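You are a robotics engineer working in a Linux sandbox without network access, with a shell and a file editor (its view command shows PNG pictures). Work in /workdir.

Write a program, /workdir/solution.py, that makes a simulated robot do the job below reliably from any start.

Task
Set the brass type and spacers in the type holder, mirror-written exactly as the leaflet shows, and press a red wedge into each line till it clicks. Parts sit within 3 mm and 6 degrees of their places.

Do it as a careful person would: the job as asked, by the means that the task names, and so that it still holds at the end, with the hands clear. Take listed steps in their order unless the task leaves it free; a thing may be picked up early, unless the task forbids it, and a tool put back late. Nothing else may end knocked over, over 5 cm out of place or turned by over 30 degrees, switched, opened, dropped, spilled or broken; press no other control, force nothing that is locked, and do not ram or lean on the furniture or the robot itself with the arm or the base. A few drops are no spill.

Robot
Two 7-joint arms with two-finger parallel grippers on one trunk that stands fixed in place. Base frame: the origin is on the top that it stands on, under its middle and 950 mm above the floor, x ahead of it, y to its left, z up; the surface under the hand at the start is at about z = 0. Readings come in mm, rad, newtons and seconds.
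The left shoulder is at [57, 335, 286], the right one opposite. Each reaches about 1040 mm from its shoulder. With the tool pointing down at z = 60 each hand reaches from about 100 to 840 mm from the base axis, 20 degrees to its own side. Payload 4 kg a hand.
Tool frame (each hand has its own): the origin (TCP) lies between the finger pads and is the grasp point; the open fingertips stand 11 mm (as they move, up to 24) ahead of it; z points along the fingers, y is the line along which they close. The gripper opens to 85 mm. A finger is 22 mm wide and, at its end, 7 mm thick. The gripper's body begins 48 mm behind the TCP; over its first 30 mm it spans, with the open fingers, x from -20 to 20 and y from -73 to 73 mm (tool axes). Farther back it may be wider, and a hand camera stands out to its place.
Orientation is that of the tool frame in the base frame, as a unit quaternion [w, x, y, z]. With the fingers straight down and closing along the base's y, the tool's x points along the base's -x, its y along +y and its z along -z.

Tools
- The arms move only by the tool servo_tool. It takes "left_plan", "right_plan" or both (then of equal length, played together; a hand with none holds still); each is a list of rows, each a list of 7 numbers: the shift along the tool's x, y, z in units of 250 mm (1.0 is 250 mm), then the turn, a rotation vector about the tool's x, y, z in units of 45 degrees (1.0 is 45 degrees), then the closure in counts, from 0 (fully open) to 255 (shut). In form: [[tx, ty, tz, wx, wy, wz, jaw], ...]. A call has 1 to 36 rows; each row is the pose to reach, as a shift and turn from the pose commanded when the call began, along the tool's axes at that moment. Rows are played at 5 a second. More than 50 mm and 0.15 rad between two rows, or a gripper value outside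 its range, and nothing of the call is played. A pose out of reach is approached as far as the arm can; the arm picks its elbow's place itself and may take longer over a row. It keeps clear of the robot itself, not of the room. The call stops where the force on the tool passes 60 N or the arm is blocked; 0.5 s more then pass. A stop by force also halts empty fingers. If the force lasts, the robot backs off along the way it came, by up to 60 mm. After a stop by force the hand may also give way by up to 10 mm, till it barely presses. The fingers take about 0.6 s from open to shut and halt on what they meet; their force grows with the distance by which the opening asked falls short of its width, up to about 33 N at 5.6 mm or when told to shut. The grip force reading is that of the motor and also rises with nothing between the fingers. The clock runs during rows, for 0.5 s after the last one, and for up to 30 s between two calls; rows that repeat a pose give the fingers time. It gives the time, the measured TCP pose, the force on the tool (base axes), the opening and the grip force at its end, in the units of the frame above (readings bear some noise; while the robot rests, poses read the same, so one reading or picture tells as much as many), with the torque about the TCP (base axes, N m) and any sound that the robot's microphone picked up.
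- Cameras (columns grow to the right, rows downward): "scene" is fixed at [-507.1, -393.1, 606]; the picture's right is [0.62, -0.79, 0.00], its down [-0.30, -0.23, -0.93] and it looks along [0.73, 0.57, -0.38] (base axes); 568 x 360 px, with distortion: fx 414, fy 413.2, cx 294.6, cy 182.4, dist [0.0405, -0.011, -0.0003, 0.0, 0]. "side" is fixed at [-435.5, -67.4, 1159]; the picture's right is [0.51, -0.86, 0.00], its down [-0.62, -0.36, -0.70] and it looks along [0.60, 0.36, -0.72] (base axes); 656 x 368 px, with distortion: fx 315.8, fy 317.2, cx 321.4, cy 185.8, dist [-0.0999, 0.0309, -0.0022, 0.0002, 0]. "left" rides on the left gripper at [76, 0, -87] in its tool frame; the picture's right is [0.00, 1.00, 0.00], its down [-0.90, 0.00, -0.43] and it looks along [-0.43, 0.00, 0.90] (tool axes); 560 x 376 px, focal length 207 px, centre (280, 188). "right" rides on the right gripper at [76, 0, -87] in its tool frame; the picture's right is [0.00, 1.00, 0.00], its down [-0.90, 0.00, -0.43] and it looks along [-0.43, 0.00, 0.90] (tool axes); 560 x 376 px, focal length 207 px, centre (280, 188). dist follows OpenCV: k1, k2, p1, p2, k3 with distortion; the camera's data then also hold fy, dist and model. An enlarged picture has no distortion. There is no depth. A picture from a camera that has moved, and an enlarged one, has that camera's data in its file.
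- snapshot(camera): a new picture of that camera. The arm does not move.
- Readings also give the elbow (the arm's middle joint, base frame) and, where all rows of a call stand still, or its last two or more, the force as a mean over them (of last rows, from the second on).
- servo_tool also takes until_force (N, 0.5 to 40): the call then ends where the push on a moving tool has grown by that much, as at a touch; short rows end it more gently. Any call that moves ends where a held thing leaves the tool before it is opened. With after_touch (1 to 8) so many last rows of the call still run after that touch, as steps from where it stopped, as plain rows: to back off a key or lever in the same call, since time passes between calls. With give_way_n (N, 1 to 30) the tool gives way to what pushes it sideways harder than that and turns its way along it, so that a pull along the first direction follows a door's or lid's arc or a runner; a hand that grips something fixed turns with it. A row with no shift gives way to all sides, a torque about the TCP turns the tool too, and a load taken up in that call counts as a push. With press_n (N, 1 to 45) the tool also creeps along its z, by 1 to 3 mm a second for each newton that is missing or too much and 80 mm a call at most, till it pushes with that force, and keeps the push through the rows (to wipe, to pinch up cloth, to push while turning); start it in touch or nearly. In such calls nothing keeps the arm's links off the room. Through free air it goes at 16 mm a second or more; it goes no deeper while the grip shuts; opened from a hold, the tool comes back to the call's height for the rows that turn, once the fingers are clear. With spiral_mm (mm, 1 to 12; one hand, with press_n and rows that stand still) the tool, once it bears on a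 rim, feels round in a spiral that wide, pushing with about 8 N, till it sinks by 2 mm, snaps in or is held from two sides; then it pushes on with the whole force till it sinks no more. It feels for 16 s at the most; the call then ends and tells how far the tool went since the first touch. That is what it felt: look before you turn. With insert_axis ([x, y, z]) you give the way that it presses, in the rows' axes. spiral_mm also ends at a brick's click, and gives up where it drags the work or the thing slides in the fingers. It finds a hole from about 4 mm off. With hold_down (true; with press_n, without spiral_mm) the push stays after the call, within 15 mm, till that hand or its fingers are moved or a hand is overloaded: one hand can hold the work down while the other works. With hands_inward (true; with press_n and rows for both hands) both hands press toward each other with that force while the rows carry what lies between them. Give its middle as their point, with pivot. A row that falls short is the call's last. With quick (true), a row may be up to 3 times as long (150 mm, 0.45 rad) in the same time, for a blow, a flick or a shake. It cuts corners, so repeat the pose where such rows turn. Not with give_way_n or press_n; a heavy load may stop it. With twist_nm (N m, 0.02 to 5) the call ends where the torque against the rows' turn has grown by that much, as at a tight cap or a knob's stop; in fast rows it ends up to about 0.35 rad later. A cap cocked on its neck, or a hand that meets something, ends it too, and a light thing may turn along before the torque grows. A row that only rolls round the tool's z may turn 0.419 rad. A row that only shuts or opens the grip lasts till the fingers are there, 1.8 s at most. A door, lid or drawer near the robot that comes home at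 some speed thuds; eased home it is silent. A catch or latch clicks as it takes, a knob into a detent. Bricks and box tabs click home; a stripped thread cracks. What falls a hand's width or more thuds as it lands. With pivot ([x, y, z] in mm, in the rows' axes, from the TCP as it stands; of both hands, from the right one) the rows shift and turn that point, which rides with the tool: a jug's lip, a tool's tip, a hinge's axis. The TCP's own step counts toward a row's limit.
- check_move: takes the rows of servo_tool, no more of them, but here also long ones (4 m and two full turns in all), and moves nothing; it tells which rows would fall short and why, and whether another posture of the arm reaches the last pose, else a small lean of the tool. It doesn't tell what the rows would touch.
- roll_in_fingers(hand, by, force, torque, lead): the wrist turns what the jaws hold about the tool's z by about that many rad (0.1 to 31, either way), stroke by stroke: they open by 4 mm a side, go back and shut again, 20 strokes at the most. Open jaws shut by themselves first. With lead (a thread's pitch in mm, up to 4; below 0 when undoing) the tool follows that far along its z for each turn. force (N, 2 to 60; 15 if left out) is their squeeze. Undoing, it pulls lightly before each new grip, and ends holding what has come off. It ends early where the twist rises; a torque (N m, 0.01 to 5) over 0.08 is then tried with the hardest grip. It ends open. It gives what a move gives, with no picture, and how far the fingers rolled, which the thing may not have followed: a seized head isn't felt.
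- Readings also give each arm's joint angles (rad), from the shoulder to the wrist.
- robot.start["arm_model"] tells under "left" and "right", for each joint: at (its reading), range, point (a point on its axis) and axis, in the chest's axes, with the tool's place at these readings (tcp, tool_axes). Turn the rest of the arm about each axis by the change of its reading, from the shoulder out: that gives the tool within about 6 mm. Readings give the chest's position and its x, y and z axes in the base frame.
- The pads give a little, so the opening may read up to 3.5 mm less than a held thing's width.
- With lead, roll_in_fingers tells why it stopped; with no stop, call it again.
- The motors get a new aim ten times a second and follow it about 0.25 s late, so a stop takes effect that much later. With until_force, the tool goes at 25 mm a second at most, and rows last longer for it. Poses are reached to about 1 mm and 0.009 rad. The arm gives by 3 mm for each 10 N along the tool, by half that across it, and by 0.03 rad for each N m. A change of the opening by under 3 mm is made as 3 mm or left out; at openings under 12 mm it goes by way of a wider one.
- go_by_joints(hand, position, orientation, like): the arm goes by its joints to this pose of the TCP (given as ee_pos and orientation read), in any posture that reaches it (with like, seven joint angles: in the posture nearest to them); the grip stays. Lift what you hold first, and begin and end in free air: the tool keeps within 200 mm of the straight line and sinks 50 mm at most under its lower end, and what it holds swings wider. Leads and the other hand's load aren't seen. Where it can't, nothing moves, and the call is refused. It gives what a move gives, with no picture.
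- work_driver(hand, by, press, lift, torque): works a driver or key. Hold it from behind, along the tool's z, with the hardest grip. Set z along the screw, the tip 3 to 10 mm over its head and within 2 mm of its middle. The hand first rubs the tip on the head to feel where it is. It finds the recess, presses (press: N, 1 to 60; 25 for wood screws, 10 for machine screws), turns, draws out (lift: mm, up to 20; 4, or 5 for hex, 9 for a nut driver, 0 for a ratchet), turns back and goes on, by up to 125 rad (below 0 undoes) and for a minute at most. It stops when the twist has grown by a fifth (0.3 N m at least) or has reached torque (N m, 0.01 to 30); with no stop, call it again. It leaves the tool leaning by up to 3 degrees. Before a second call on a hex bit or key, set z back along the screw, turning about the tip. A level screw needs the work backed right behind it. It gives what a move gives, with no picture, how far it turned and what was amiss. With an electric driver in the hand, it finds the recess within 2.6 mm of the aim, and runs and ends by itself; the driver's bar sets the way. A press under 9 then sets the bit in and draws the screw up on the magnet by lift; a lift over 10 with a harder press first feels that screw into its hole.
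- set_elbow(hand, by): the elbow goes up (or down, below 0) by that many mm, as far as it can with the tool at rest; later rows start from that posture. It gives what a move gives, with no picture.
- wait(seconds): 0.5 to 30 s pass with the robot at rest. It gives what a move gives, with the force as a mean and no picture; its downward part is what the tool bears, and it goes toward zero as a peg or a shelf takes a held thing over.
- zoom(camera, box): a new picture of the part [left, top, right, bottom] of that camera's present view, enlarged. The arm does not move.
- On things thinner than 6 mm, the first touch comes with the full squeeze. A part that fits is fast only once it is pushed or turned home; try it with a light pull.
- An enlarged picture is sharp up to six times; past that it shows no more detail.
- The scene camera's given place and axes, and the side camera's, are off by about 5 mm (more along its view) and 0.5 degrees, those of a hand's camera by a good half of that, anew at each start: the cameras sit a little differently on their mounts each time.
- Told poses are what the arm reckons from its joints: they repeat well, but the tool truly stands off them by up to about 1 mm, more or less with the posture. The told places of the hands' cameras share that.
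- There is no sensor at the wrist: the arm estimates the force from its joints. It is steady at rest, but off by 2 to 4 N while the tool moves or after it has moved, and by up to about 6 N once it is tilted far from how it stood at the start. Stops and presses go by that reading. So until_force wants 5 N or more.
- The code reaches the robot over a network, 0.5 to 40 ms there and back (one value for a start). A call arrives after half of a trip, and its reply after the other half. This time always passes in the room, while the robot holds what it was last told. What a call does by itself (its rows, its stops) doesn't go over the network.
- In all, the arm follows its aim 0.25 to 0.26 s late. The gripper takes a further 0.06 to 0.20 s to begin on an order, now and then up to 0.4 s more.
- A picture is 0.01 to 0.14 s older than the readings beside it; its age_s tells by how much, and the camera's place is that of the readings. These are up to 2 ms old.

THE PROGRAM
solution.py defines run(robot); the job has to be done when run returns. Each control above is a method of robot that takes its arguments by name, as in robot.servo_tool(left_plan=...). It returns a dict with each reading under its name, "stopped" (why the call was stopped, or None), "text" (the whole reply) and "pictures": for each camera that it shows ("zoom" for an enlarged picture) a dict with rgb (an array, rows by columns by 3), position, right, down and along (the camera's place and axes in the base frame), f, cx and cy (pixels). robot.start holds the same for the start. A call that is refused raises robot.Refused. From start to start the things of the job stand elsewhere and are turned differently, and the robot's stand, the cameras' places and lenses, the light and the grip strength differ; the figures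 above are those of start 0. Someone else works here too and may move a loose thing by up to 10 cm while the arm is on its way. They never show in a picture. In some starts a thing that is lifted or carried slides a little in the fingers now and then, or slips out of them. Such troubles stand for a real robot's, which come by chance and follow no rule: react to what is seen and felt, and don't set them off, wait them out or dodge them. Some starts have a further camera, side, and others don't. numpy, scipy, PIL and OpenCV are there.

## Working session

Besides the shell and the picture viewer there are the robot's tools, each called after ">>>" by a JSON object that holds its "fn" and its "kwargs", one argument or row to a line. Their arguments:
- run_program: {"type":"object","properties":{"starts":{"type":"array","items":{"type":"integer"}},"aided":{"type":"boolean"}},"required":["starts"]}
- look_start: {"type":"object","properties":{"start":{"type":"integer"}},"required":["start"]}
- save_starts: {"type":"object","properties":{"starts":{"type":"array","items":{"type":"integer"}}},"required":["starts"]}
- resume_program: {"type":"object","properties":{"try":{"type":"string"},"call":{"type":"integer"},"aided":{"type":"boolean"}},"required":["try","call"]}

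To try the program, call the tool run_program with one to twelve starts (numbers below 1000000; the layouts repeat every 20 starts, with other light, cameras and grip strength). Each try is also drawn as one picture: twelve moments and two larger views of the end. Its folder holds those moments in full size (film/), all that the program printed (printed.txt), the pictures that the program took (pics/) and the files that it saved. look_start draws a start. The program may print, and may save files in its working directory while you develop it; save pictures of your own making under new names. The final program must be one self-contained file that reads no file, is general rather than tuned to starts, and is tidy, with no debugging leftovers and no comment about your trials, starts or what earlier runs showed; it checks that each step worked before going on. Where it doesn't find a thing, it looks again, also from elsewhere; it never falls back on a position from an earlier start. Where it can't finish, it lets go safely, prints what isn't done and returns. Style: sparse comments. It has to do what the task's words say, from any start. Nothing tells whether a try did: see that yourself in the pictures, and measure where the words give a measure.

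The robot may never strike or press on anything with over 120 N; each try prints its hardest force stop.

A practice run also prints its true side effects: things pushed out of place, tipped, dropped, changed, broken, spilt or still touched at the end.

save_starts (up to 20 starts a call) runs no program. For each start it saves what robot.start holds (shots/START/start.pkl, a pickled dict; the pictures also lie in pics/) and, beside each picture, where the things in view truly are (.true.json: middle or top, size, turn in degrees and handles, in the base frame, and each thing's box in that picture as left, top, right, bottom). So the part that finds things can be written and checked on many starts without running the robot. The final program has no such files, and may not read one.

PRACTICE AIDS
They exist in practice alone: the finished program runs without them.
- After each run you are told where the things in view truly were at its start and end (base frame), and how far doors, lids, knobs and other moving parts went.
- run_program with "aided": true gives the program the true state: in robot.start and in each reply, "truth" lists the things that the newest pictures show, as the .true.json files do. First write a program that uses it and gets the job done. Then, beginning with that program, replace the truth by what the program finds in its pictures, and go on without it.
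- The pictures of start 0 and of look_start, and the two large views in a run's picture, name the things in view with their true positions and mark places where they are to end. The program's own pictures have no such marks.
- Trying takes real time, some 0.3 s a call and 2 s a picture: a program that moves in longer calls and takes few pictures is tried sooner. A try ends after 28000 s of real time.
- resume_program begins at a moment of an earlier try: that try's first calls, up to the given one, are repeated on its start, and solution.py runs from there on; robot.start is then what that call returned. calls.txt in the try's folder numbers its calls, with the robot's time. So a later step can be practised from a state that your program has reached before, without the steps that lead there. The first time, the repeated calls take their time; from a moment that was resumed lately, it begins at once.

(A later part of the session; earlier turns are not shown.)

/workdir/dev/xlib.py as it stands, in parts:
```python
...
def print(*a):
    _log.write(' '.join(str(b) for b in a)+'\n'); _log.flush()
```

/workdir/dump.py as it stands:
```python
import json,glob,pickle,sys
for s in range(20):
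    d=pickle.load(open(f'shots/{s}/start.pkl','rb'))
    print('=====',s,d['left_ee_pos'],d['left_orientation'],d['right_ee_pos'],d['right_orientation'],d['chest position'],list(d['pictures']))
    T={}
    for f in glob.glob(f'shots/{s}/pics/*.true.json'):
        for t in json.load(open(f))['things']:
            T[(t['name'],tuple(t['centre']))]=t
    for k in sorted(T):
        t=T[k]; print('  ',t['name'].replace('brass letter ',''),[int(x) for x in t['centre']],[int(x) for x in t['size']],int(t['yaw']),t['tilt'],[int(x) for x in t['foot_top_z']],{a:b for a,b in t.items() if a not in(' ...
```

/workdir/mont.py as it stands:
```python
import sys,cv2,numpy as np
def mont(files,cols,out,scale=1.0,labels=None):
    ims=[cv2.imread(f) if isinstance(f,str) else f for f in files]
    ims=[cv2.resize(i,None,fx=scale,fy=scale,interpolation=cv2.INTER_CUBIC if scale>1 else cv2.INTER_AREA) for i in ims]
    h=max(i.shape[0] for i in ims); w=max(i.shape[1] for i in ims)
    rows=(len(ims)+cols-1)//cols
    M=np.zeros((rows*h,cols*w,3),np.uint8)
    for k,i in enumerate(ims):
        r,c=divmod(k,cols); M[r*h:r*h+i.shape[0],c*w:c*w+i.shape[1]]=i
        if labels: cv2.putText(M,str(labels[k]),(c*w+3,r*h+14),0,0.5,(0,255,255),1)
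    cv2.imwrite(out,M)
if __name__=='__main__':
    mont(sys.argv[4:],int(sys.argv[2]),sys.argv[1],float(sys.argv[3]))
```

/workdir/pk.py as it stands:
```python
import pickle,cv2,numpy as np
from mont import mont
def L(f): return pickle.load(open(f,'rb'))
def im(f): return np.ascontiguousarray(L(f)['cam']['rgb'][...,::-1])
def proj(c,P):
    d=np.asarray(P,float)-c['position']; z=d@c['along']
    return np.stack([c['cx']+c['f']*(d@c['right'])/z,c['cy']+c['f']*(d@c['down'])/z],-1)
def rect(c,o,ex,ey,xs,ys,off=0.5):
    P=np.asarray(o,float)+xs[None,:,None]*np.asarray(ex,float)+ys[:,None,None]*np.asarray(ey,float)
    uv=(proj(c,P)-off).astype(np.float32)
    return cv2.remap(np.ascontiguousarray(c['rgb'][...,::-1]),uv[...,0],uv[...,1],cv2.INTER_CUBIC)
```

View /workdir/start0/pics/000_scene.png

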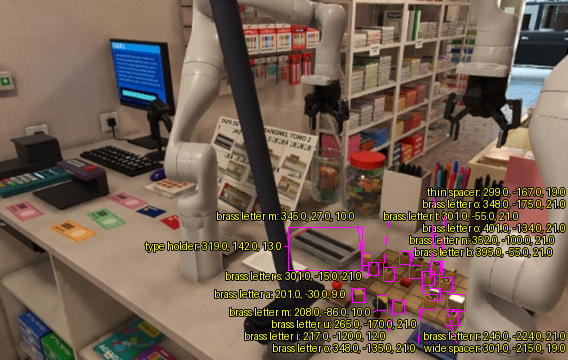

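```bash
cd /workdir; python t_dims.py; python dump.py | head -80
```

```text
u     [16.21 20.83] top [416.1   87.7   30.34] yaw 11.8 truth [417.0, 87.0, 21.0] 12.0 rms 0.05 relief 2.0 box [-6.78  6.74 -7.78  7.82]
r     [17.16 20.85] top [398.82 -83.42  31.64] yaw -72.2 truth [400.0, -84.0, 21.0] -72.0 rms 0.04 relief 1.9 box [-6.9   7.06 -7.66  7.7 ]
b     [16.57 20.99] top [459.91  40.19  30.59] yaw -93.5 truth [461.0, 40.0, 21.0] -93.0 rms 0.04 relief 1.8 box [-6.78  6.86 -7.74  7.74]
a     [17.75 20.94] top [462.19  80.03  30.58] yaw -93.5 truth [463.0, 79.0, 21.0] -93.0 rms 0.04 relief 1.9 box [-7.38  7.38 -7.74  7.74]
n     [14.98 20.75] top [327.28  43.71  30.9 ] yaw -164.8 truth [328.0, 43.0, 21.0] -165.0 rms 0.04 relief 1.9 box [-6.58  6.62 -7.7   7.66]
i     [ 8.77 20.92] top [455.14 -39.72  30.93] yaw -93.5 truth [456.0, -40.0, 21.0] -93.0 rms 0.05 relief 2.4 box [-1.58  1.58 -7.74  7.7 ]
s     [15.43 20.97] top [313.01   7.65  30.81] yaw 61.8 truth [314.0, 7.0, 21.0] 62.0 rms 0.04 relief 1.8 box [-6.74  6.58 -7.94  7.94]
m     [19.11 20.97] top [ 450.61 -119.54   31.03] yaw -93.4 truth [451.0, -120.0, 21.0] -93.0 rms 0.05 relief 2.1 box [-7.82  7.82 -7.74  7.7 ]
o     [18.33 20.94] top [410.17   5.5   30.74] yaw -93.0 truth [411.0, 5.0, 21.0] -93.0 rms 0.05 relief 2.2 box [-7.78  7.7  -7.94  7.9 ]
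t     [14.17 20.91] top [355.31   4.42  30.9 ] yaw 88.9 truth [356.0, 4.0, 21.0] 89.0 rms 0.06 relief 2.1 box [-6.54  6.62 -7.74  7.74]
o     [18.38 20.95] top [408.24 -34.61  30.72] yaw -93.0 truth [409.0, -35.0, 21.0] -93.0 rms 0.05 relief 1.6 box [-7.78  7.74 -7.94  7.98]
m     [19.19 20.98] top [264.92  94.71  21.66] yaw -92.8 truth [266.0, 94.0, 12.0] -93.0 rms 0.06 relief 2.2 box [-7.82  7.82 -7.78  7.7 ]
e     [13.59 21.  ] top [457.26   2.71  30.5 ] yaw -93.1 truth [457.5, 2.5, 21] -93 rms 0.05 relief 2.1 box [-6.26  6.26 -7.74  7.74]
l     [12.51 21.  ] top [453.22 -77.25  30.37] yaw -93.2 truth [453.2, -77, 21] -93 rms 0.05 relief 1.7 box [-5.78  5.74 -7.74  7.78]
2     [13.01 20.96] top [361.42 -31.91  30.7 ] yaw -93.1 truth [361.2, -34, 21] -93 rms 0.05 relief 1.7 box [-5.42  5.34 -7.86  7.86]
===== 0 [527.5, 286.0, 276.8] [0.0, 0.002, 1.0, -0.001] [427.6, -169.2, 349.0] [0.0, 0.0, 1.0, 0.0] [-0.0, -0.1, 285.7] ['scene', 'right', 'left', 'side']
   a [201, -30, 9] [18, 21, 23] -97 90 [0, 18] 
   b [395, -55, 21] [17, 21, 23] -90 0 [9, 32] 
   i [217, -120, 12] [9, 21, 23] 3 0 [0, 23] 
   m [208, -86, 10] [19, 21, 23] -88 90 [0, 19] 
   m [345, 27, 10] [19, 21, 23] -67 90 [0, 19] 
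   n [352, -100, 21] [15, 21, 23] -27 0 [9, 32] 
   o [348, -175, 21] [19, 21, 23] -90 0 [9, 32] 
   o [348, -135, 21] [19, 21, 23] -90 0 [9, 32] 
   o [401, -134, 21] [19, 21, 23] -173 0 [9, 32] 
   r [246, -224, 21] [17, 21, 23] 91 0 [9, 32] 
   s [301, -15, 21] [16, 21, 23] -90 0 [9, 32] 
   t [301, -55, 21] [14, 21, 23] -90 0 [9, 32] 
   u [265, -170, 21] [16, 21, 23] -22 0 [9, 32] 
   thin spacer [299, -167, 19] [8, 21, 20] 11 0 [9, 29] 
   type holder [319, 142, 13] [185, 88, 25] -95 0 [0, 25] 
   wide spacer [301, -215, 19] [27, 21, 20] -90 0 [9, 29] 
===== 1 [424.1, 177.8, 254.3] [0.0, 0.0, 1.0, 0.0] [444.1, -118.4, 290.6] [0.0, 0.0, 1.0, 0.0] [-0.1, -0.2, 285.8] ['scene', 'right', 'left', 'side']
   a [410, -6, 21] [18, 21, 23] 33 0 [9, 32] 
   b [364, 26, 21] [17, 21, 23] -95 0 [9, 32] 
   i [409, -90, 21] [9, 21, 23] -88 0 [9, 32] 
   m [269, 73, 12] [19, 21, 23] -10 0 [0, 23] 
   m [411, -170, 21] [19, 21, 23] -88 0 [9, 32] 
   n [262, -21, 21] [15, 21, 23] 77 0 [9, 32] 
   o [276, -134, 21] [19, 21, 23] -172 0 [9, 32] 
   o [362, -92, 21] [19, 21, 23] -88 0 [9, 32] 
   o [371, -20, 21] [19, 21, 23] -94 0 [9, 32] 
   r [364, -172, 21] [17, 21, 23] -88 0 [9, 32] 
   s [208, -63, 11] [16, 21, 23] 91 90 [0, 21] 
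   t [313, -13, 21] [14, 21, 23] -88 0 [9, 32] 
   u [321, -132, 21] [16, 21, 23] 94 0 [9, 32] 
   thin spacer [227, 80, 10] [8, 21, 20] 31 0 [0, 20] 
   type holder [300, 190, 13] [185, 88, 25] -90 0 [0, 25] 
   wide spacer [318, -173, 19] [27, 21, 20] -88 0 [9, 29] 
===== 2 [456.3, 429.8, 327.0] [0.0, 0.0, 1.0, 0.0] [374.1, -45.4, 324.8] [0.001, 0.001, 1.0, 0.001] [-0.1, 0.1, 285.7] ['scene', 'right', 'left', 'side']
   a [446, 135, 21] [18, 21, 23] -90 0 [9, 32] 
   b [446, 95, 21] [17, 21, 23] -90 0 [9, 32] 
   i [310, -17, 21] [9, 21, 23] -4 0 [9, 32] 
   m [259, 161, 10] [19, 21, 23] -45 90 [0, 19] 
   m [445, -65, 21] [19, 21, 23] -90 0 [9, 32] 
   n [398, 95, 21] [15, 21, 23] -90 0 [9, 32] 
   o [313, -66, 21] [19, 21, 23] -122 0 [9, 32] 
   o [398, -25, 21] [19, 21, 23] -90 0 [9, 32] 
   o [410, 134, 21] [19, 21, 23] 12 0 [9, 32] 
   r [398, -65, 21] [17, 21, 23] -90 0 [9, 32] 
   s [402, 59, 21] [16, 21, 23] 64 0 [9, 32] 
   t [307, 176, 12] [14, 21, 23] -92 0 [0, 23] 
   u [351, 55, 21] [16, 21, 23] -90 0 [9, 32] 
   thin spacer [351, -25, 19] [8, 21, 20] -90 0 [9, 29] 
   type holder [368, 294, 13] [185, 88, 25] -86 0 [0, 25] 
   wide spacer [351, -65, 19] [27, 21, 20] -90 0 [9, 29] 
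===== 3 [451.6, 302.9, 264.1] [0.0, 0.0, 1.0, 0.0] [433.3, -155.0, 320.5] [0.0, 0.0, 1.0, 0.0] [0.1, -0.2, 285.6] ['scene', 'right', 'left', 'side']
   a [463, 79, 21] [18, 21, 23] -93 0 [9, 32] 
   b [461, 40, 21] [17, 21, 23] -93 0 [9, 32] 
   i [456, -40, 21] [9, 21, 23] -93 0 [9, 32] 
   m [266, 94, 12] [19, 21, 23] -93 0 [0, 23] 
   m [451, -120, 21] [19, 21, 23] -93 0 [9, 32] 
   n [328, 43, 21] [15, 21, 23] -165 0 [9, 32] 
   o [360, 130, 11] [19, 21, 23] -159 90 [0, 21] 
   o [409, -38, 21] [19, 21, 23] -93 0 [9, 32] 
   o [411, 2, 21] [19, 21, 23] -93 0 [9, 32] 
   r [400, -84, 21] [17, 21, 23] -72 0 [9, 32] 
   s [314, 7, 21] [16, 21, 23] 62 0 [9, 32] 
   t [357, 2, 21] [14, 21, 23] 89 0 [9, 32] 
   u [417, 87, 21] [16, 21, 23] 12 0 [9, 32] 
   thin spacer [360, -75, 19] [8, 21, 20] -93 0 [9, 29] 
   type holder [358, 243, 13] [185, 88, 25] -92 0 [0, 25] 
   wide spacer [357, -115, 19] [27, 21, 20] -93 0 [9, 29] 
===== 4 [442.4, 125.0, 323.0] [0.0, 0.001, 1.0, -0.001] [373.9, -267.9, 343.5] [0.0, 0.001, 1.0, 0.001] [0.0, 0.1, 285.8] ['scene', 'right', 'left', 'side']
   a [353, -140, 21] [18, 21, 23] -137 0 [9, 32] 
   b [310, -28, 12] [17, 21, 23] 148 0 [0, 23] 
   i [309, -152, 21] [9, 21, 23] -107 0 [9, 32] 
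   m [349, -65, 21] [19, 21, 23] -90 0 [9, 32] 
   m [396, -265, 21] [19, 21, 23] -90 0 [9, 32] 
   n [349, -105, 21] [15, 21, 23] -90 0 [9, 32] 
   o [206, -55, 9] [19, 21, 23] 156 90 [0, 19] 
   o [253, -25, 12] [19, 21, 23] 90 0 [0, 23] 
   o [349, -225, 21] [19, 21, 23] -90 0 [9, 32] 
   r [349, -265, 21] [17, 21, 23] -90 0 [9, 32] 
   s [196, -124, 11] [16, 21, 23] 100 90 [0, 21] [ WARN:0@14.300] global loadsave.cpp:1063 imwrite_ Unsupported depth image for selected encoder is fallbacked to CV_8U.
Traceback (most recent call last):
  File "/workdir/dump.py", line 10, in <module>
    t=T[k]; print('  ',t['name'].replace('brass letter ',''),[int(x) for x in t['centre']],[int(x) for x in t['size']],int(t['yaw']),t['tilt'],[int(x) for x in t['foot_top_z']],{a:b for a,b in t.items() if a not in('name','centre','size','yaw','tilt','foot_top_z','box')} or '')
            ~~~~~^^^^^^^^^^^^^^^^^^^^^^^^^^^^^^^^^^^^^^^^^^^^^^^^^^^^^^^^^^^^^^^^^^^^^^^^^^^^^^^^^^^^^^^^^^^^^^^^^^^^^^^^^^^^^^^^^^^^^^^^^^^^^^^^^^^^^^^^^^^^^^^^^^^^^^^^^^^^^^^^^^^^^^^^^^^^^^^^^^^^^^^^^^^^^^^^^^^^^^^^^^^^^^^^^^^^^^^^^^^^^^^^^^^^^^^^^^^^^^^^^^^^^^^^^^^^^^^^^^^^^
BrokenPipeError: [Errno 32] Broken pipe
```

View /workdir/v/a.png

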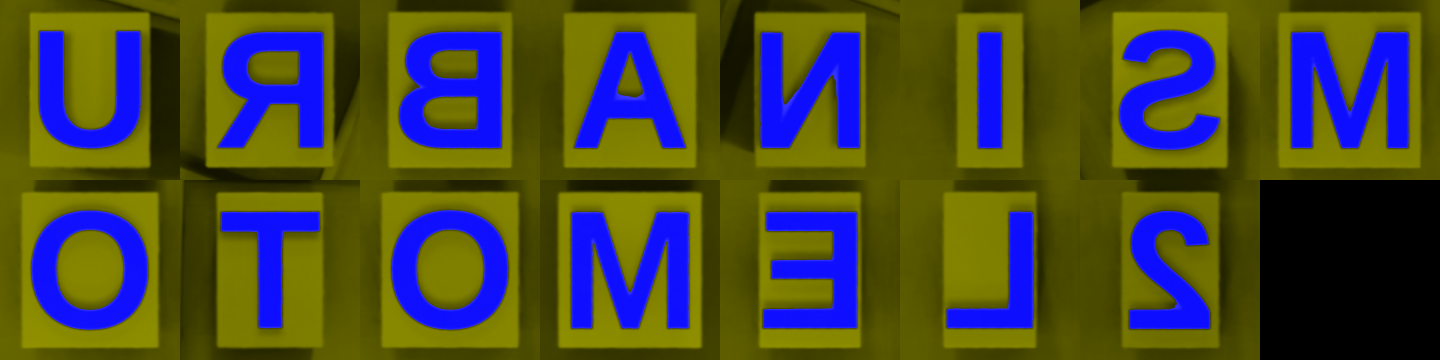

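```bash
cd /workdir; python -c "
from pk import *
d='runs/005_start4'
import glob
print(sorted(glob.glob(d+'/*.pkl')))
mont([im(f'{d}/{k}.pkl') for k in ['wide','s0','s1','s2','s3','s4']],2,'v/a2.png',1.3)
"
```

```text
['runs/005_start4/cal0.pkl', 'runs/005_start4/cal1.pkl', 'runs/005_start4/cal2.pkl', 'runs/005_start4/cal3.pkl', 'runs/005_start4/s0.pkl', 'runs/005_start4/s1.pkl', 'runs/005_start4/s2.pkl', 'runs/005_start4/s3.pkl', 'runs/005_start4/s4.pkl', 'runs/005_start4/t0_0.pkl', 'runs/005_start4/t0_1.pkl', 'runs/005_start4/t0_2.pkl', 'runs/005_start4/t0_3.pkl', 'runs/005_start4/t1_0.pkl', 'runs/005_start4/t1_1.pkl', 'runs/005_start4/t1_2.pkl', 'runs/005_start4/t1_3.pkl', 'runs/005_start4/t2_0.pkl', 'runs/005_start4/t2_1.pkl', 'runs/005_start4/t2_2.pkl', 'runs/005_start4/t2_3.pkl', 'runs/005_start4/t3_0.pkl', 'runs/005_start4/t3_1.pkl', 'runs/005_start4/t3_2.pkl', 'runs/005_start4/t3_3.pkl', 'runs/005_start4/t4_0.pkl', 'runs/005_start4/t4_1.pkl', 'runs/005_start4/t4_2.pkl', 'runs/005_start4/t4_3.pkl', 'runs/005_start4/wide.pkl']
```

View /workdir/v/a2.png

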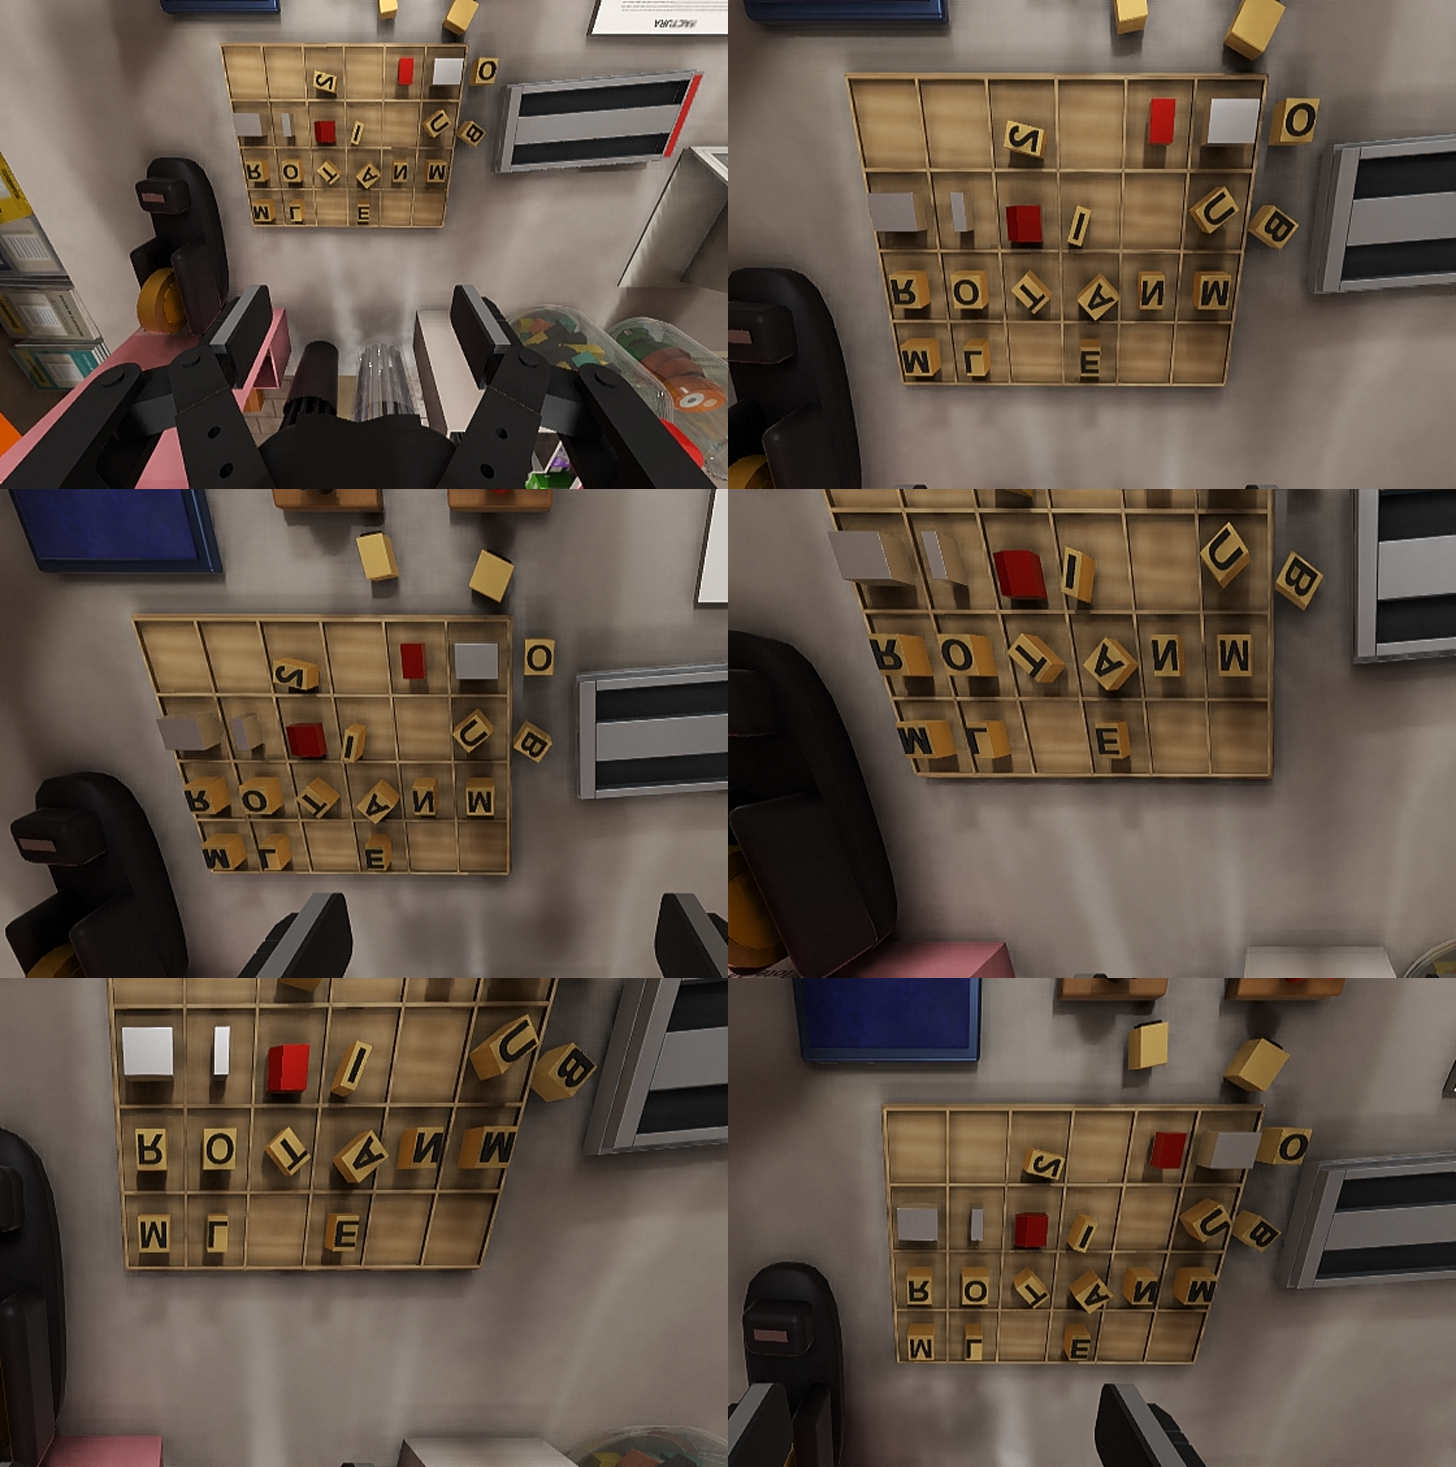

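```bash
cd /workdir; cat dump.py | head -8; cat > t_reach.py <<'E'
import pickle,json,glob,numpy as np
np.set_printoptions(precision=0,suppress=True,linewidth=200)
for s in range(20):
    T={}
    for f in glob.glob(f'shots/{s}/**/*.true.json',recursive=True):
        j=json.load(open(f)); j=j if isinstance(j,list) else j.get('things',j)
        for t in j: T[(t['name'],tuple(t['centre']))]=t
    T=list(T.values())
    H=[t for t in T if 'holder' in t['name']][0]; a=np.radians(H['yaw']); R=np.array([[np.cos(a),-np.sin(a)],[np.sin(a),np.cos(a)]])
    slots=np.array([[x,y] for x in np.linspace(-77,70,8) for y in(-24,24)])@R.T+H['centre'][:2]
    P=np.array([t['centre'][:2] for t in T if t is not H])
    o=f"{s:2d} H {H['centre'][:2]} {H['yaw']:.0f} "
    for h,sh in(('L',[57,335]),('R',[57,-335])):
        d=np.linalg.norm(slots-sh,axis=1); e=np.linalg.norm(P-sh,axis=1)
        o+=f' {h} slots {d.min():.0f}..{d.max():.0f} pcs {e.min():.0f}..{e.max():.0f} |'
    o+=' '+' '.join(f"{t['name'].replace('brass letter ','')[:4]}:{t['tilt']:.0f}" for t in T if t['tilt']>2)
    print(o,len(P))
st=pickle.load(open('shots/0/start.pkl','rb')); print(json.dumps(st['arm_model']['left'])[:2500])
E
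python t_reach.py
```

```text
import json,glob,pickle,sys
for s in range(20):
    d=pickle.load(open(f'shots/{s}/start.pkl','rb'))
    print('=====',s,d['left_ee_pos'],d['left_orientation'],d['right_ee_pos'],d['right_orientation'],d['chest position'],list(d['pictures']))
    T={}
    for f in glob.glob(f'shots/{s}/pics/*.true.json'):
        for t in json.load(open(f))['things']:
            T[(t['name'],tuple(t['centre']))]=t
 0 H [319.0, 142.0] -95  L slots 270..385 pcs 392..602 | R slots 471..624 pcs 219..463 | a:90 m:90 m:90 15
 1 H [300.0, 190.0] -90  L slots 229..343 pcs 306..617 | R slots 505..659 pcs 297..483 | s:90 15
 2 H [368.0, 294.0] -86  L slots 283..357 pcs 267..557 | R slots 629..780 pcs 371..610 | m:90 15
 3 H [358.0, 243.0] -92  L slots 280..361 pcs 319..602 | R slots 578..732 pcs 372..580 | o:90 15
 4 H [301.0, 95.0] -86  L slots 271..412 pcs 410..689 | R slots 423..572 pcs 253..398 | s:90 o:90 15
 5 H [375.0, 189.0] -88  L slots 300..406 pcs 404..649 | R slots 542..691 pcs 297..523 | r:90 15
 6 H [316.0, 243.0] -95  L slots 242..322 pcs 316..563 | R slots 559..714 pcs 292..582 |  15
 7 H [348.0, 197.0] -90  L slots 274..377 pcs 418..644 | R slots 534..686 pcs 330..564 |  15
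 8 H [294.0, 96.0] -92  L slots 269..404 pcs 405..689 | R slots 419..572 pcs 254..471 | u:90 i:90 15
 9 H [365.0, 296.0] -86  L slots 281..353 pcs 354..557 | R slots 630..781 pcs 367..647 | n:90 15
10 H [350.0, 140.0] -90  L slots 294..413 pcs 431..674 | R slots 486..637 pcs 266..539 | o:90 15
11 H [291.0, 143.0] -95  L slots 245..365 pcs 396..646 | R slots 458..613 pcs 251..465 |  15
12 H [350.0, 190.0] -90  L slots 277..383 pcs 339..633 | R slots 529..680 pcs 305..504 |  15
13 H [303.0, 191.0] -89  L slots 231..345 pcs 394..612 | R slots 507..661 pcs 254..510 | a:90 15
14 H [300.0, 240.0] -90  L slots 220..314 pcs 288..567 | R slots 550..705 pcs 324..577 | o:28 15
15 H [350.0, 190.0] -90  L slots 277..383 pcs 383..605 | R slots 529..680 pcs 296..537 | s:28 t:90 15
16 H [350.0, 140.0] -90  L slots 294..413 pcs 383..692 | R slots 486..637 pcs 310..531 |  15
17 H [355.0, 196.0] -94  L slots 286..381 pcs 388..633 | R slots 535..689 pcs 300..559 | o:20 15
18 H [357.0, 145.0] -84  L slots 292..419 pcs 372..673 | R slots 497..642 pcs 277..489 | a:90 15
19 H [300.0, 96.0] -90  L slots 272..408 pcs 441..641 | R slots 422..574 pcs 221..453 |  15
{"at": [-0.49166, 0.60127, -1.01456, 1.41529, 0.50754, 1.40202, 2.61904], "range": [[-3.05433, 3.05433], [-2.19911, 2.19911], [-3.05433, 3.05433], [0.03491, 2.53073], [-3.05433, 3.05433], [-2.04204, 2.04204], [-3.05433, 3.05433]], "point": [[60.0, 330.0, -128.3], [57.5, 334.7, 0.0], [159.4, 396.6, 173.5], [261.9, 447.7, 350.0], [437.3, 339.4, 318.2], [527.5, 286.8, 300.5], [527.4, 286.4, 133.0]], "axis": [[0.0, 0.0, -1.0], [-0.4722, 0.8815, 0.0], [0.4987, 0.2671, 0.8246], [0.368, 0.7961, -0.4805], [0.8525, -0.4951, -0.1675], [0.502, 0.8649, -0.0015], [-0.0002, -0.0016, -1.0]], "slides": [false, false, false, false, false, false, false],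 "tcp": [527.4, 286.2, -9.0], "tool_axes": [[-1.0, 0.0034, 0.0002], [0.0034, 1.0, -0.0016], [-0.0002, -0.0016, -1.0]]}
```

```bash
cd /workdir; python -c "
from pk import *
d='runs/006_start3'
mont([im(f'{d}/o{k}.pkl') for k in range(4)],2,'v/a2.png',1.2)
"
```

```text
(no output)
```

View /workdir/v/a2.png

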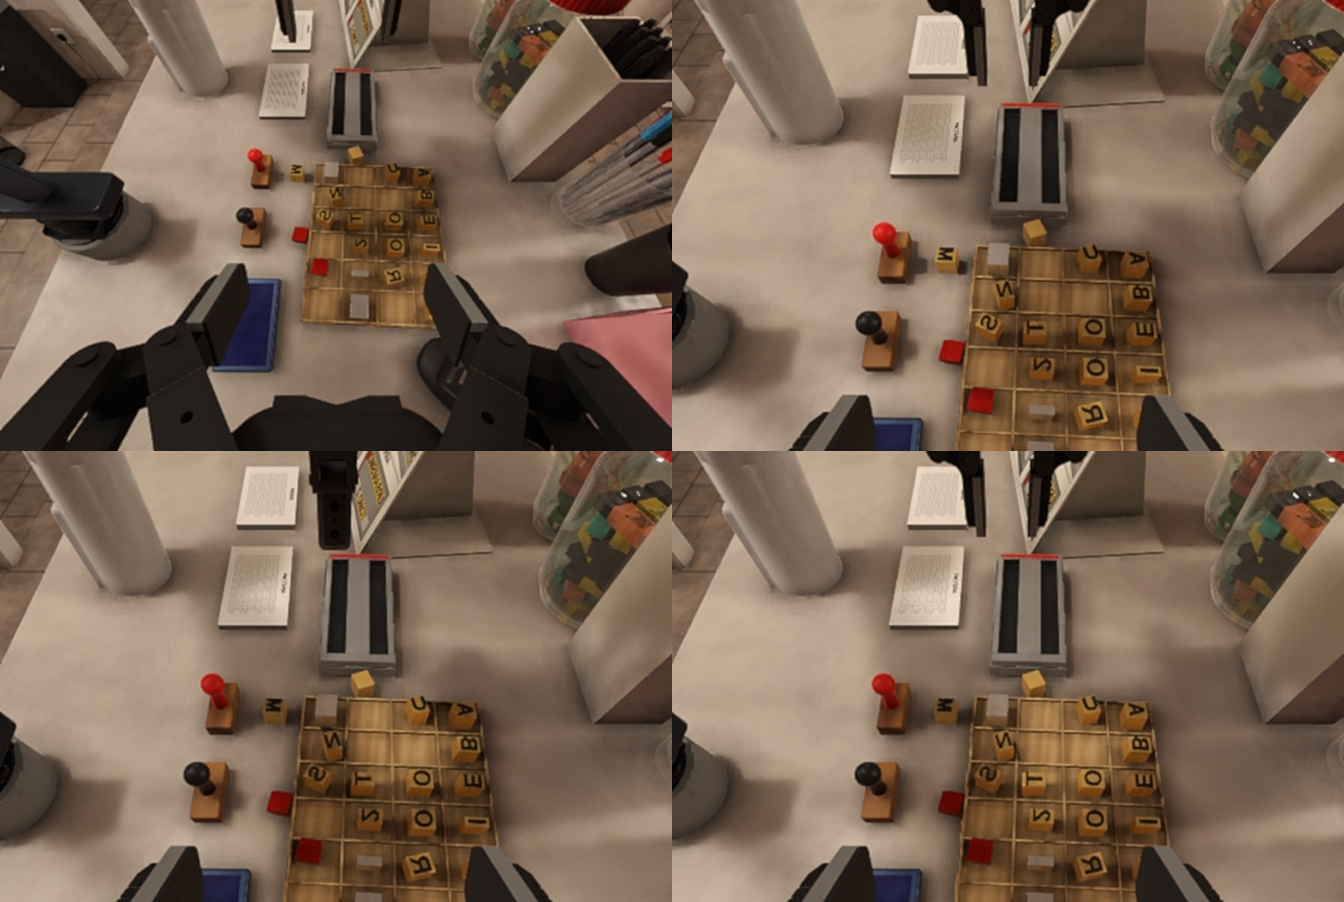

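```bash
cd /workdir; ls v runs/002_start0 runs/003_start0 runs/002_start0/pics; cat dev/e1.py | head -60
```

```text
runs/002_start0:
calls.txt
e1.pkl
e1_left.png
e2.pkl
e2_zoom.png
e3.pkl
e3_zoom.png
e3b.pkl
e3b_zoom.png
e4.pkl
e4_right.png
e5.pkl
e5_zoom.png
e6.pkl
e6_right.png
e7.pkl
e7_zoom.png
film
film.png
pics
printed.txt
solution.py

runs/002_start0/pics:
000_left.json
000_left.png
000_right.json
000_right.png
000_scene.json
000_scene.png
000_side.json
000_side.png
003_left.json
003_left.png
004_zoom.json
004_zoom.png
005_zoom.json
005_zoom.png
006_zoom.json
006_zoom.png
009_right.json
009_right.png
010_zoom.json
010_zoom.png
012_right.json
012_right.png
013_zoom.json
013_zoom.png

runs/003_start0:
calls.txt
f0.pkl
film
film.png
h0.pkl
h1.pkl
h2.pkl
h3.pkl
h4.pkl
h5.pkl
h6.pkl
pics
printed.txt
solution.py
w0a.pkl
w0b.pkl
w0c.pkl
w1a.pkl
w1b.pkl
w2a.pkl
w2b.pkl

v:
a.png
a2.png
b.png
c.png
def run(robot):
    x=X(robot); h='right'
    x.go('left',[330,400,330],DOWN)
    W=np.array([301,-95,22.])
    for k,yaw in enumerate([0,90,-90]):
        R=Rz(yaw)@DOWN
        x.go(h,[301,-95,150],R)
        x.go(h,W+Rz(yaw)@[76,0,0]+[0,0,60],R,hold=2)
        x.zoom(h,W,6,f'w{k}a')
        x.go(h,W+Rz(yaw)@[0,-40,0]*0+Rz(yaw)@[-15,0,0]+[0,0,60],R,hold=2)
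        x.zoom(h,W,6,f'w{k}b')
        x.go(h,W+Rz(yaw)@[40,150,0]+[0,0,60],R,hold=2) if yaw==0 else None
        if yaw==0: x.zoom(h,W,6,f'w{k}c')
    x.go(h,[301,-95,150],DOWN)
    C=np.array([319,142,25.])
    x.go(h,C+[76,0,130],DOWN,hold=2); x.zoom(h,C,2.2,'h0')
    x.go(h,C+[76,-60,60],DOWN,hold=2); x.zoom(h,C+[-7,-70,0],3,'h1')
    x.go(h,C+[0,-60,60],DOWN,hold=2); x.zoom(h,C+[-7,-70,0],3,'h2')
    x.go(h,C+[0,30,60],DOWN,hold=2); x.zoom(h,C+[7,70,0],3,'h3')
    x.go(h,C+[0,30,60],Rz(90)@DOWN,hold=2); x.zoom(h,C+[7,70,0],3,'h4'); x.snap(h,'h5')
    x.go(h,C+[0,-100,60],Rz(90)@DOWN,hold=2); x.zoom(h,C+[-7,-70,0],3,'h6')
    for j in [0,50,100,150,170,190,210,230,255]:
        x.go(h,jaw=j,hold=3); x.say(h,'jaw %d'%j)
    x.snap(h,'f0')
    R=Rz(85)@DOWN
    for q in ([0,0],[24,0],[-24,0]):
        P=C+Rz(-5)@[q[0],q[1],0]
        x.go(h,P+[0,0,40],R); x.go(h,P+[0,0,40],R,say=True)
        x.go(h,P+[0,0,0],R,until_force=6,step=5,say=True)
        x.go(h,P+[0,0,40],R)
    P=np.array([420,100,0.])
    x.go(h,P+[0,0,70],R);x.go(h,P+[0,0,40],R); x.go(h,P+[0,0,10],R,until_force=6,step=5,say=True)
    x.go(h,P+[0,0,40],R,jaw=190,hold=3); x.go(h,P+[0,0,10],R,until_force=6,step=5,say=True)
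    x.go(h,P+[0,0,40],R,jaw=150,hold=3); x.go(h,P+[0,0,10],R,until_force=6,step=5,say=True)
    x.go(h,P+[0,0,140],R)
```

```bash
cd /workdir; python -c "
from pk import *
d='runs/002_start0'
mont([im(f'{d}/{k}.pkl') for k in ['e2','e3','e3b']],2,'v/a2.png',1.4)
"
```

```text
Traceback (most recent call last):
  File "<string>", line 4, in <module>
    mont([im(f'{d}/{k}.pkl') for k in ['e2','e3','e3b']],2,'v/a2.png',1.4)
          ~~^^^^^^^^^^^^^^^^
  File "/workdir/pk.py", line 4, in im
    def im(f): return np.ascontiguousarray(L(f)['cam']['rgb'][...,::-1])
                                           ~~~~^^^^^^^
KeyError: 'cam'
```

View /workdir/v/a2.png

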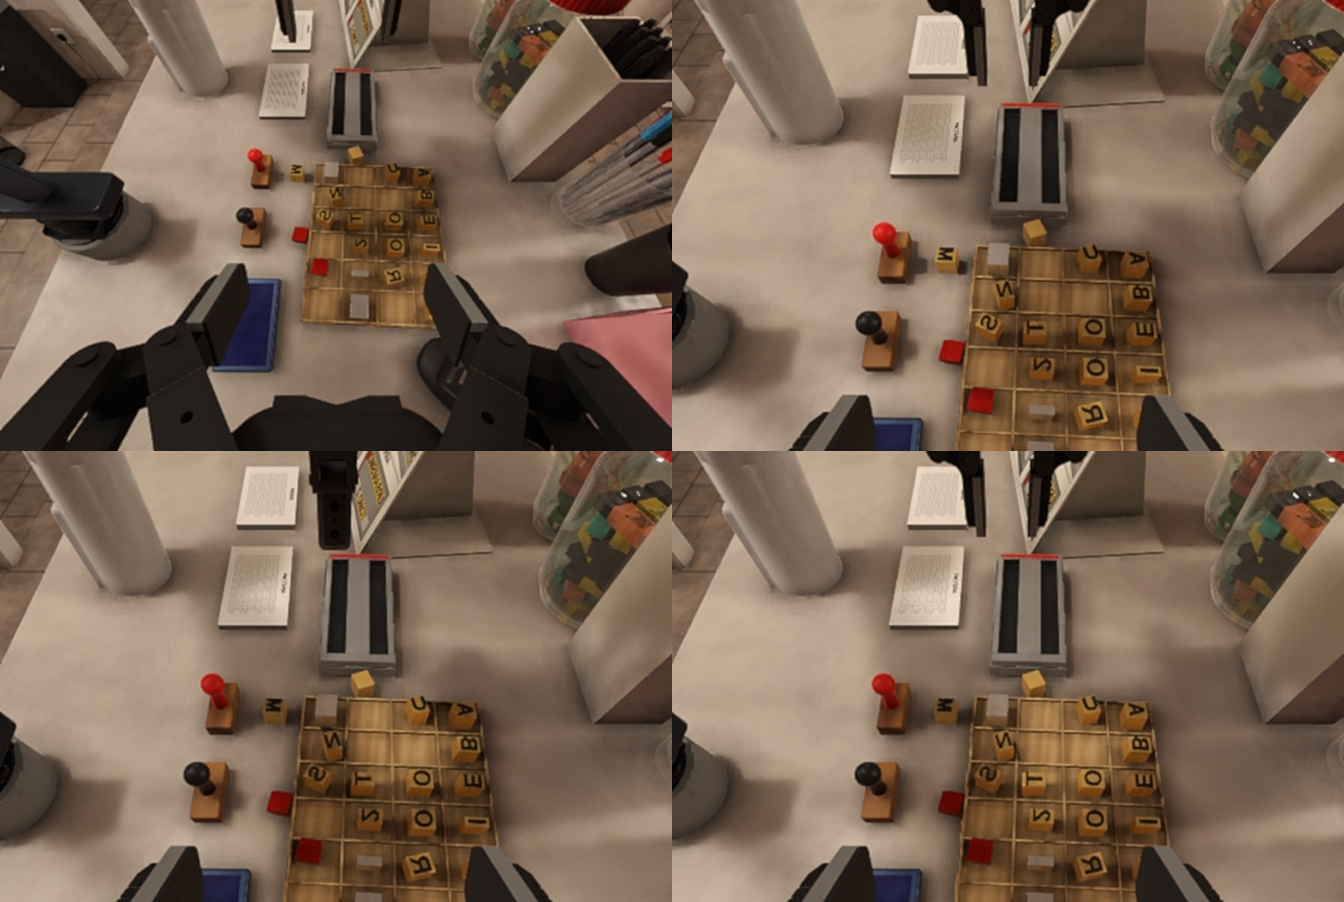

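```bash
cd /workdir; python mont.py v/a2.png 2 1.4 runs/002_start0/e2_zoom.png runs/002_start0/e3_zoom.png runs/002_start0/e3b_zoom.png
```

```text
(no output)
```

View /workdir/v/a2.png

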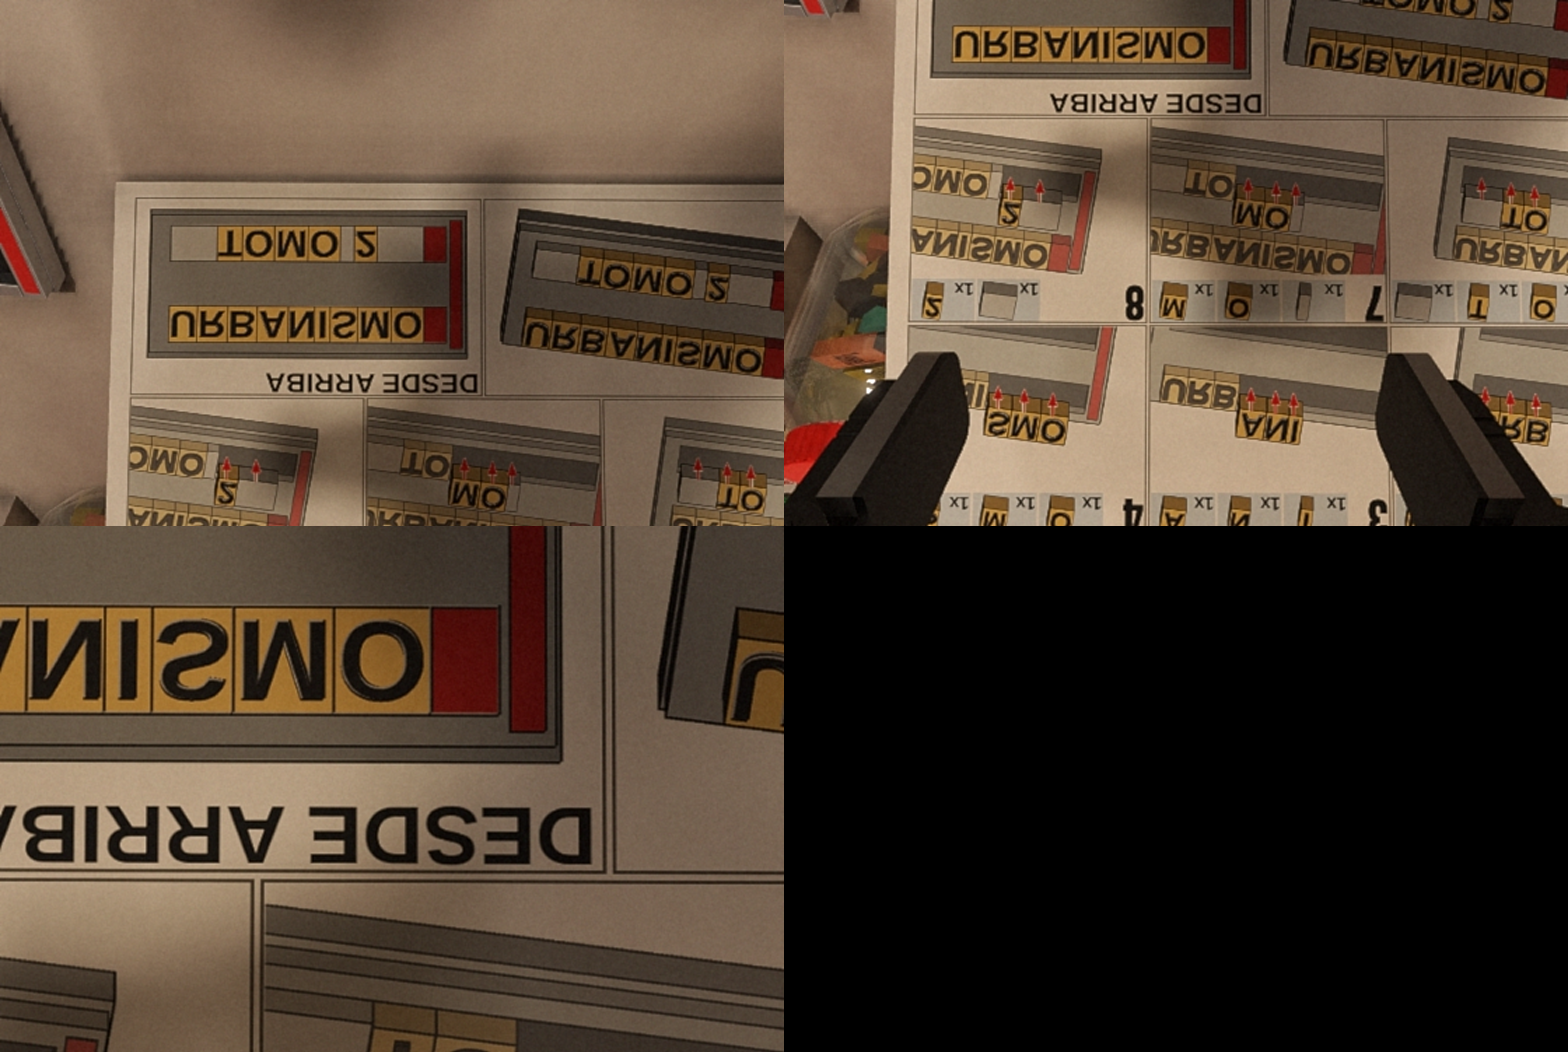

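```bash
cd /workdir
cat > t_poly.py <<'E'
import pickle,cv2,numpy as np
from mont import mont
G=pickle.load(open('glyphs.pkl','rb')); out={}
for k,(n,dims,a) in G.items():
    if n in out: continue
    a=a.astype(np.float32)
    if n in 'uaimot': a=(a+a[:,::-1])/2
    if n in 'io': a=(a+a[::-1])/2
    if n in 'n': a=(a+a[::-1,::-1])/2
    a=(cv2.GaussianBlur(a,(0,0),1.2)>0.5).astype(np.uint8)
    cs,h=cv2.findContours(a,cv2.RETR_CCOMP,cv2.CHAIN_APPROX_NONE)
    loops=[]
    for c in cs:
        if cv2.contourArea(c)<300: continue
        c=c[:,0].astype(float); p=cv2.approxPolyDP(c.astype(np.int32)[:,None],5 if n in 'aimntel' else 3.6,True)[:,0]
        idx=sorted(int(np.argmin(np.abs(c-q).sum(1))) for q in p); lines=[]
        for i,j in zip(idx,idx[1:]+[idx[0]+len(c)]):
            s=c[np.arange(i,j+1)%len(c)]; m=len(s)//8; s=s[m:len(s)-m]
            if len(s)<10 : continue
            mu=s.mean(0); d=np.linalg.svd(s-mu)[2][0]; lines.append((mu,d,c[i]))
        V=[]
        for (m0,d0,_),(m1,d1,c1) in zip(lines[-1:]+lines[:-1],lines):
            A=np.c_[d0,-d1]
            q=m0+d0*np.linalg.solve(A,m1-m0)[0] if abs(np.linalg.det(A))>0.05 else c1
            if np.linalg.norm(q-c1)>14: q=c1
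            V.append(q)
        V=(np.array(V)-299.5)*[0.4,-0.4]; loops.append(np.round(V).astype(int))
    out[n]=loops
tiles=[]
for n,loops in out.items():
    a=[v for v in G.values() if v[0]==n][0][2]; I=np.dstack([a*110]*3).astype(np.uint8)
    for V in loops: cv2.polylines(I,[np.round(V/[0.4,-0.4]+299.5).astype(np.int32)],True,(0,255,255),2)
    tiles.append(I[70:-70,70:-70])
    print(repr(n.upper())+':',repr(' / '.join(' '.join(f'{x},{y}' for x,y in V) for V in loops)), [round(cv2.contourArea(V.astype(np.float32),True)) for V in loops])
mont(tiles,7,'v/a.png',0.45)
E
python t_poly.py
```

```text
'U': '-67,78 -67,-27 -63,-44 -54,-60 -35,-72 -10,-78 20,-76 36,-71 50,-63 61,-49 67,-29 67,78 36,78 35,-10 34,-29 28,-41 19,-49 8,-53 -7,-53 -21,-48 -29,-39 -35,-25 -36,78' [10672]
'R': '-16,77 -35,73 -49,65 -57,55 -63,41 -63,21 -58,8 -50,-1 -42,-7 -29,-13 -70,-77 -35,-77 0,-18 29,-18 39,-18 39,-77 71,-77 71,77 / 39,52 38,9 29,7 -10,7 -23,12 -29,21 -30,33 -28,41 -22,48 -10,52' [15598, -2864]
'B': '-11,77 -30,74 -47,67 -57,53 -59,35 -55,19 -41,4 -60,-8 -67,-24 -68,-43 -61,-58 -51,-67 -40,-73 -20,-77 68,-77 68,77 / 37,-9 36,-52 -10,-52 -26,-50 -35,-38 -36,-23 -29,-14 -17,-9 / 37,53 36,16 31,15 -6,15 -16,17 -22,22 -26,30 -27,42 -19,50 -7,53' [18976, -2912, -2234]
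'A': '-19,77 -75,-77 -44,-77 -31,-40 -28,-38 30,-38 44,-77 75,-77 19,77 / 0,53 17,2 17,-5 9,-9 -9,-9 -19,-4' [11586, -1216]
'N': '-66,77 -66,-77 -29,-77 13,-3 31,22 36,11 37,-76 66,-77 66,77 29,77 -13,3 -31,-22 -36,-11 -37,76' [13053]
'I': '-15,77 -15,-77 15,-77 15,77' [4620]
'S': '-16,79 -41,74 -55,62 -61,49 -63,41 -32,36 -23,50 -13,55 7,56 21,51 28,44 29,35 26,27 16,20 -34,9 -50,2 -59,-6 -66,-19 -68,-30 -66,-44 -60,-58 -46,-71 -19,-79 19,-79 46,-70 61,-55 65,-43 66,-37 37,-32 31,-45 21,-52 7,-55 -11,-55 -25,-52 -32,-46 -35,-40 -35,-31 -33,-25 -21,-16 27,-5 47,5 56,16 59,28 59,44 55,57 42,71 18,79' [10922]
'M': '-78,77 -78,-78 -50,-77 -48,33 -11,-77 11,-77 48,33 50,-77 78,-78 78,77 36,77 0,-29 -36,77' [15946]
'O': '-20,78 -39,72 -51,64 -61,54 -70,40 -76,22 -78,4 -77,-15 -72,-36 -61,-55 -48,-66 -30,-75 -6,-80 15,-79 32,-75 46,-67 60,-56 73,-34 78,-7 77,15 72,36 59,57 38,72 11,80 / 10,53 25,48 37,36 44,18 46,-5 42,-25 35,-38 26,-47 10,-53 -10,-53 -25,-48 -37,-36 -44,-18 -46,5 -42,25 -35,38 -26,47 -10,53' [20128, -7973]
'T': '-65,77 -66,51 -16,51 -15,-77 15,-77 16,51 66,51 65,77' [7374]
'E': '-58,77 -58,52 31,52 31,25 30,13 -51,13 -51,-11 31,-11 32,-33 30,-52 -62,-52 -63,-77 62,-77 62,77' [11300]
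'L': '26,78 26,-52 -58,-52 -58,-77 57,-77 57,77' [6890]
'2': '-9,79 -32,73 -44,63 -50,49 -52,36 -50,19 -37,-1 7,-38 11,-49 -2,-53 -54,-53 -54,-78 53,-78 53,-56 45,-41 27,-20 -9,11 -17,22 -20,34 -18,46 -9,53 5,54 13,50 18,44 22,33 52,34 50,45 45,57 34,70 16,77' [9110]
```

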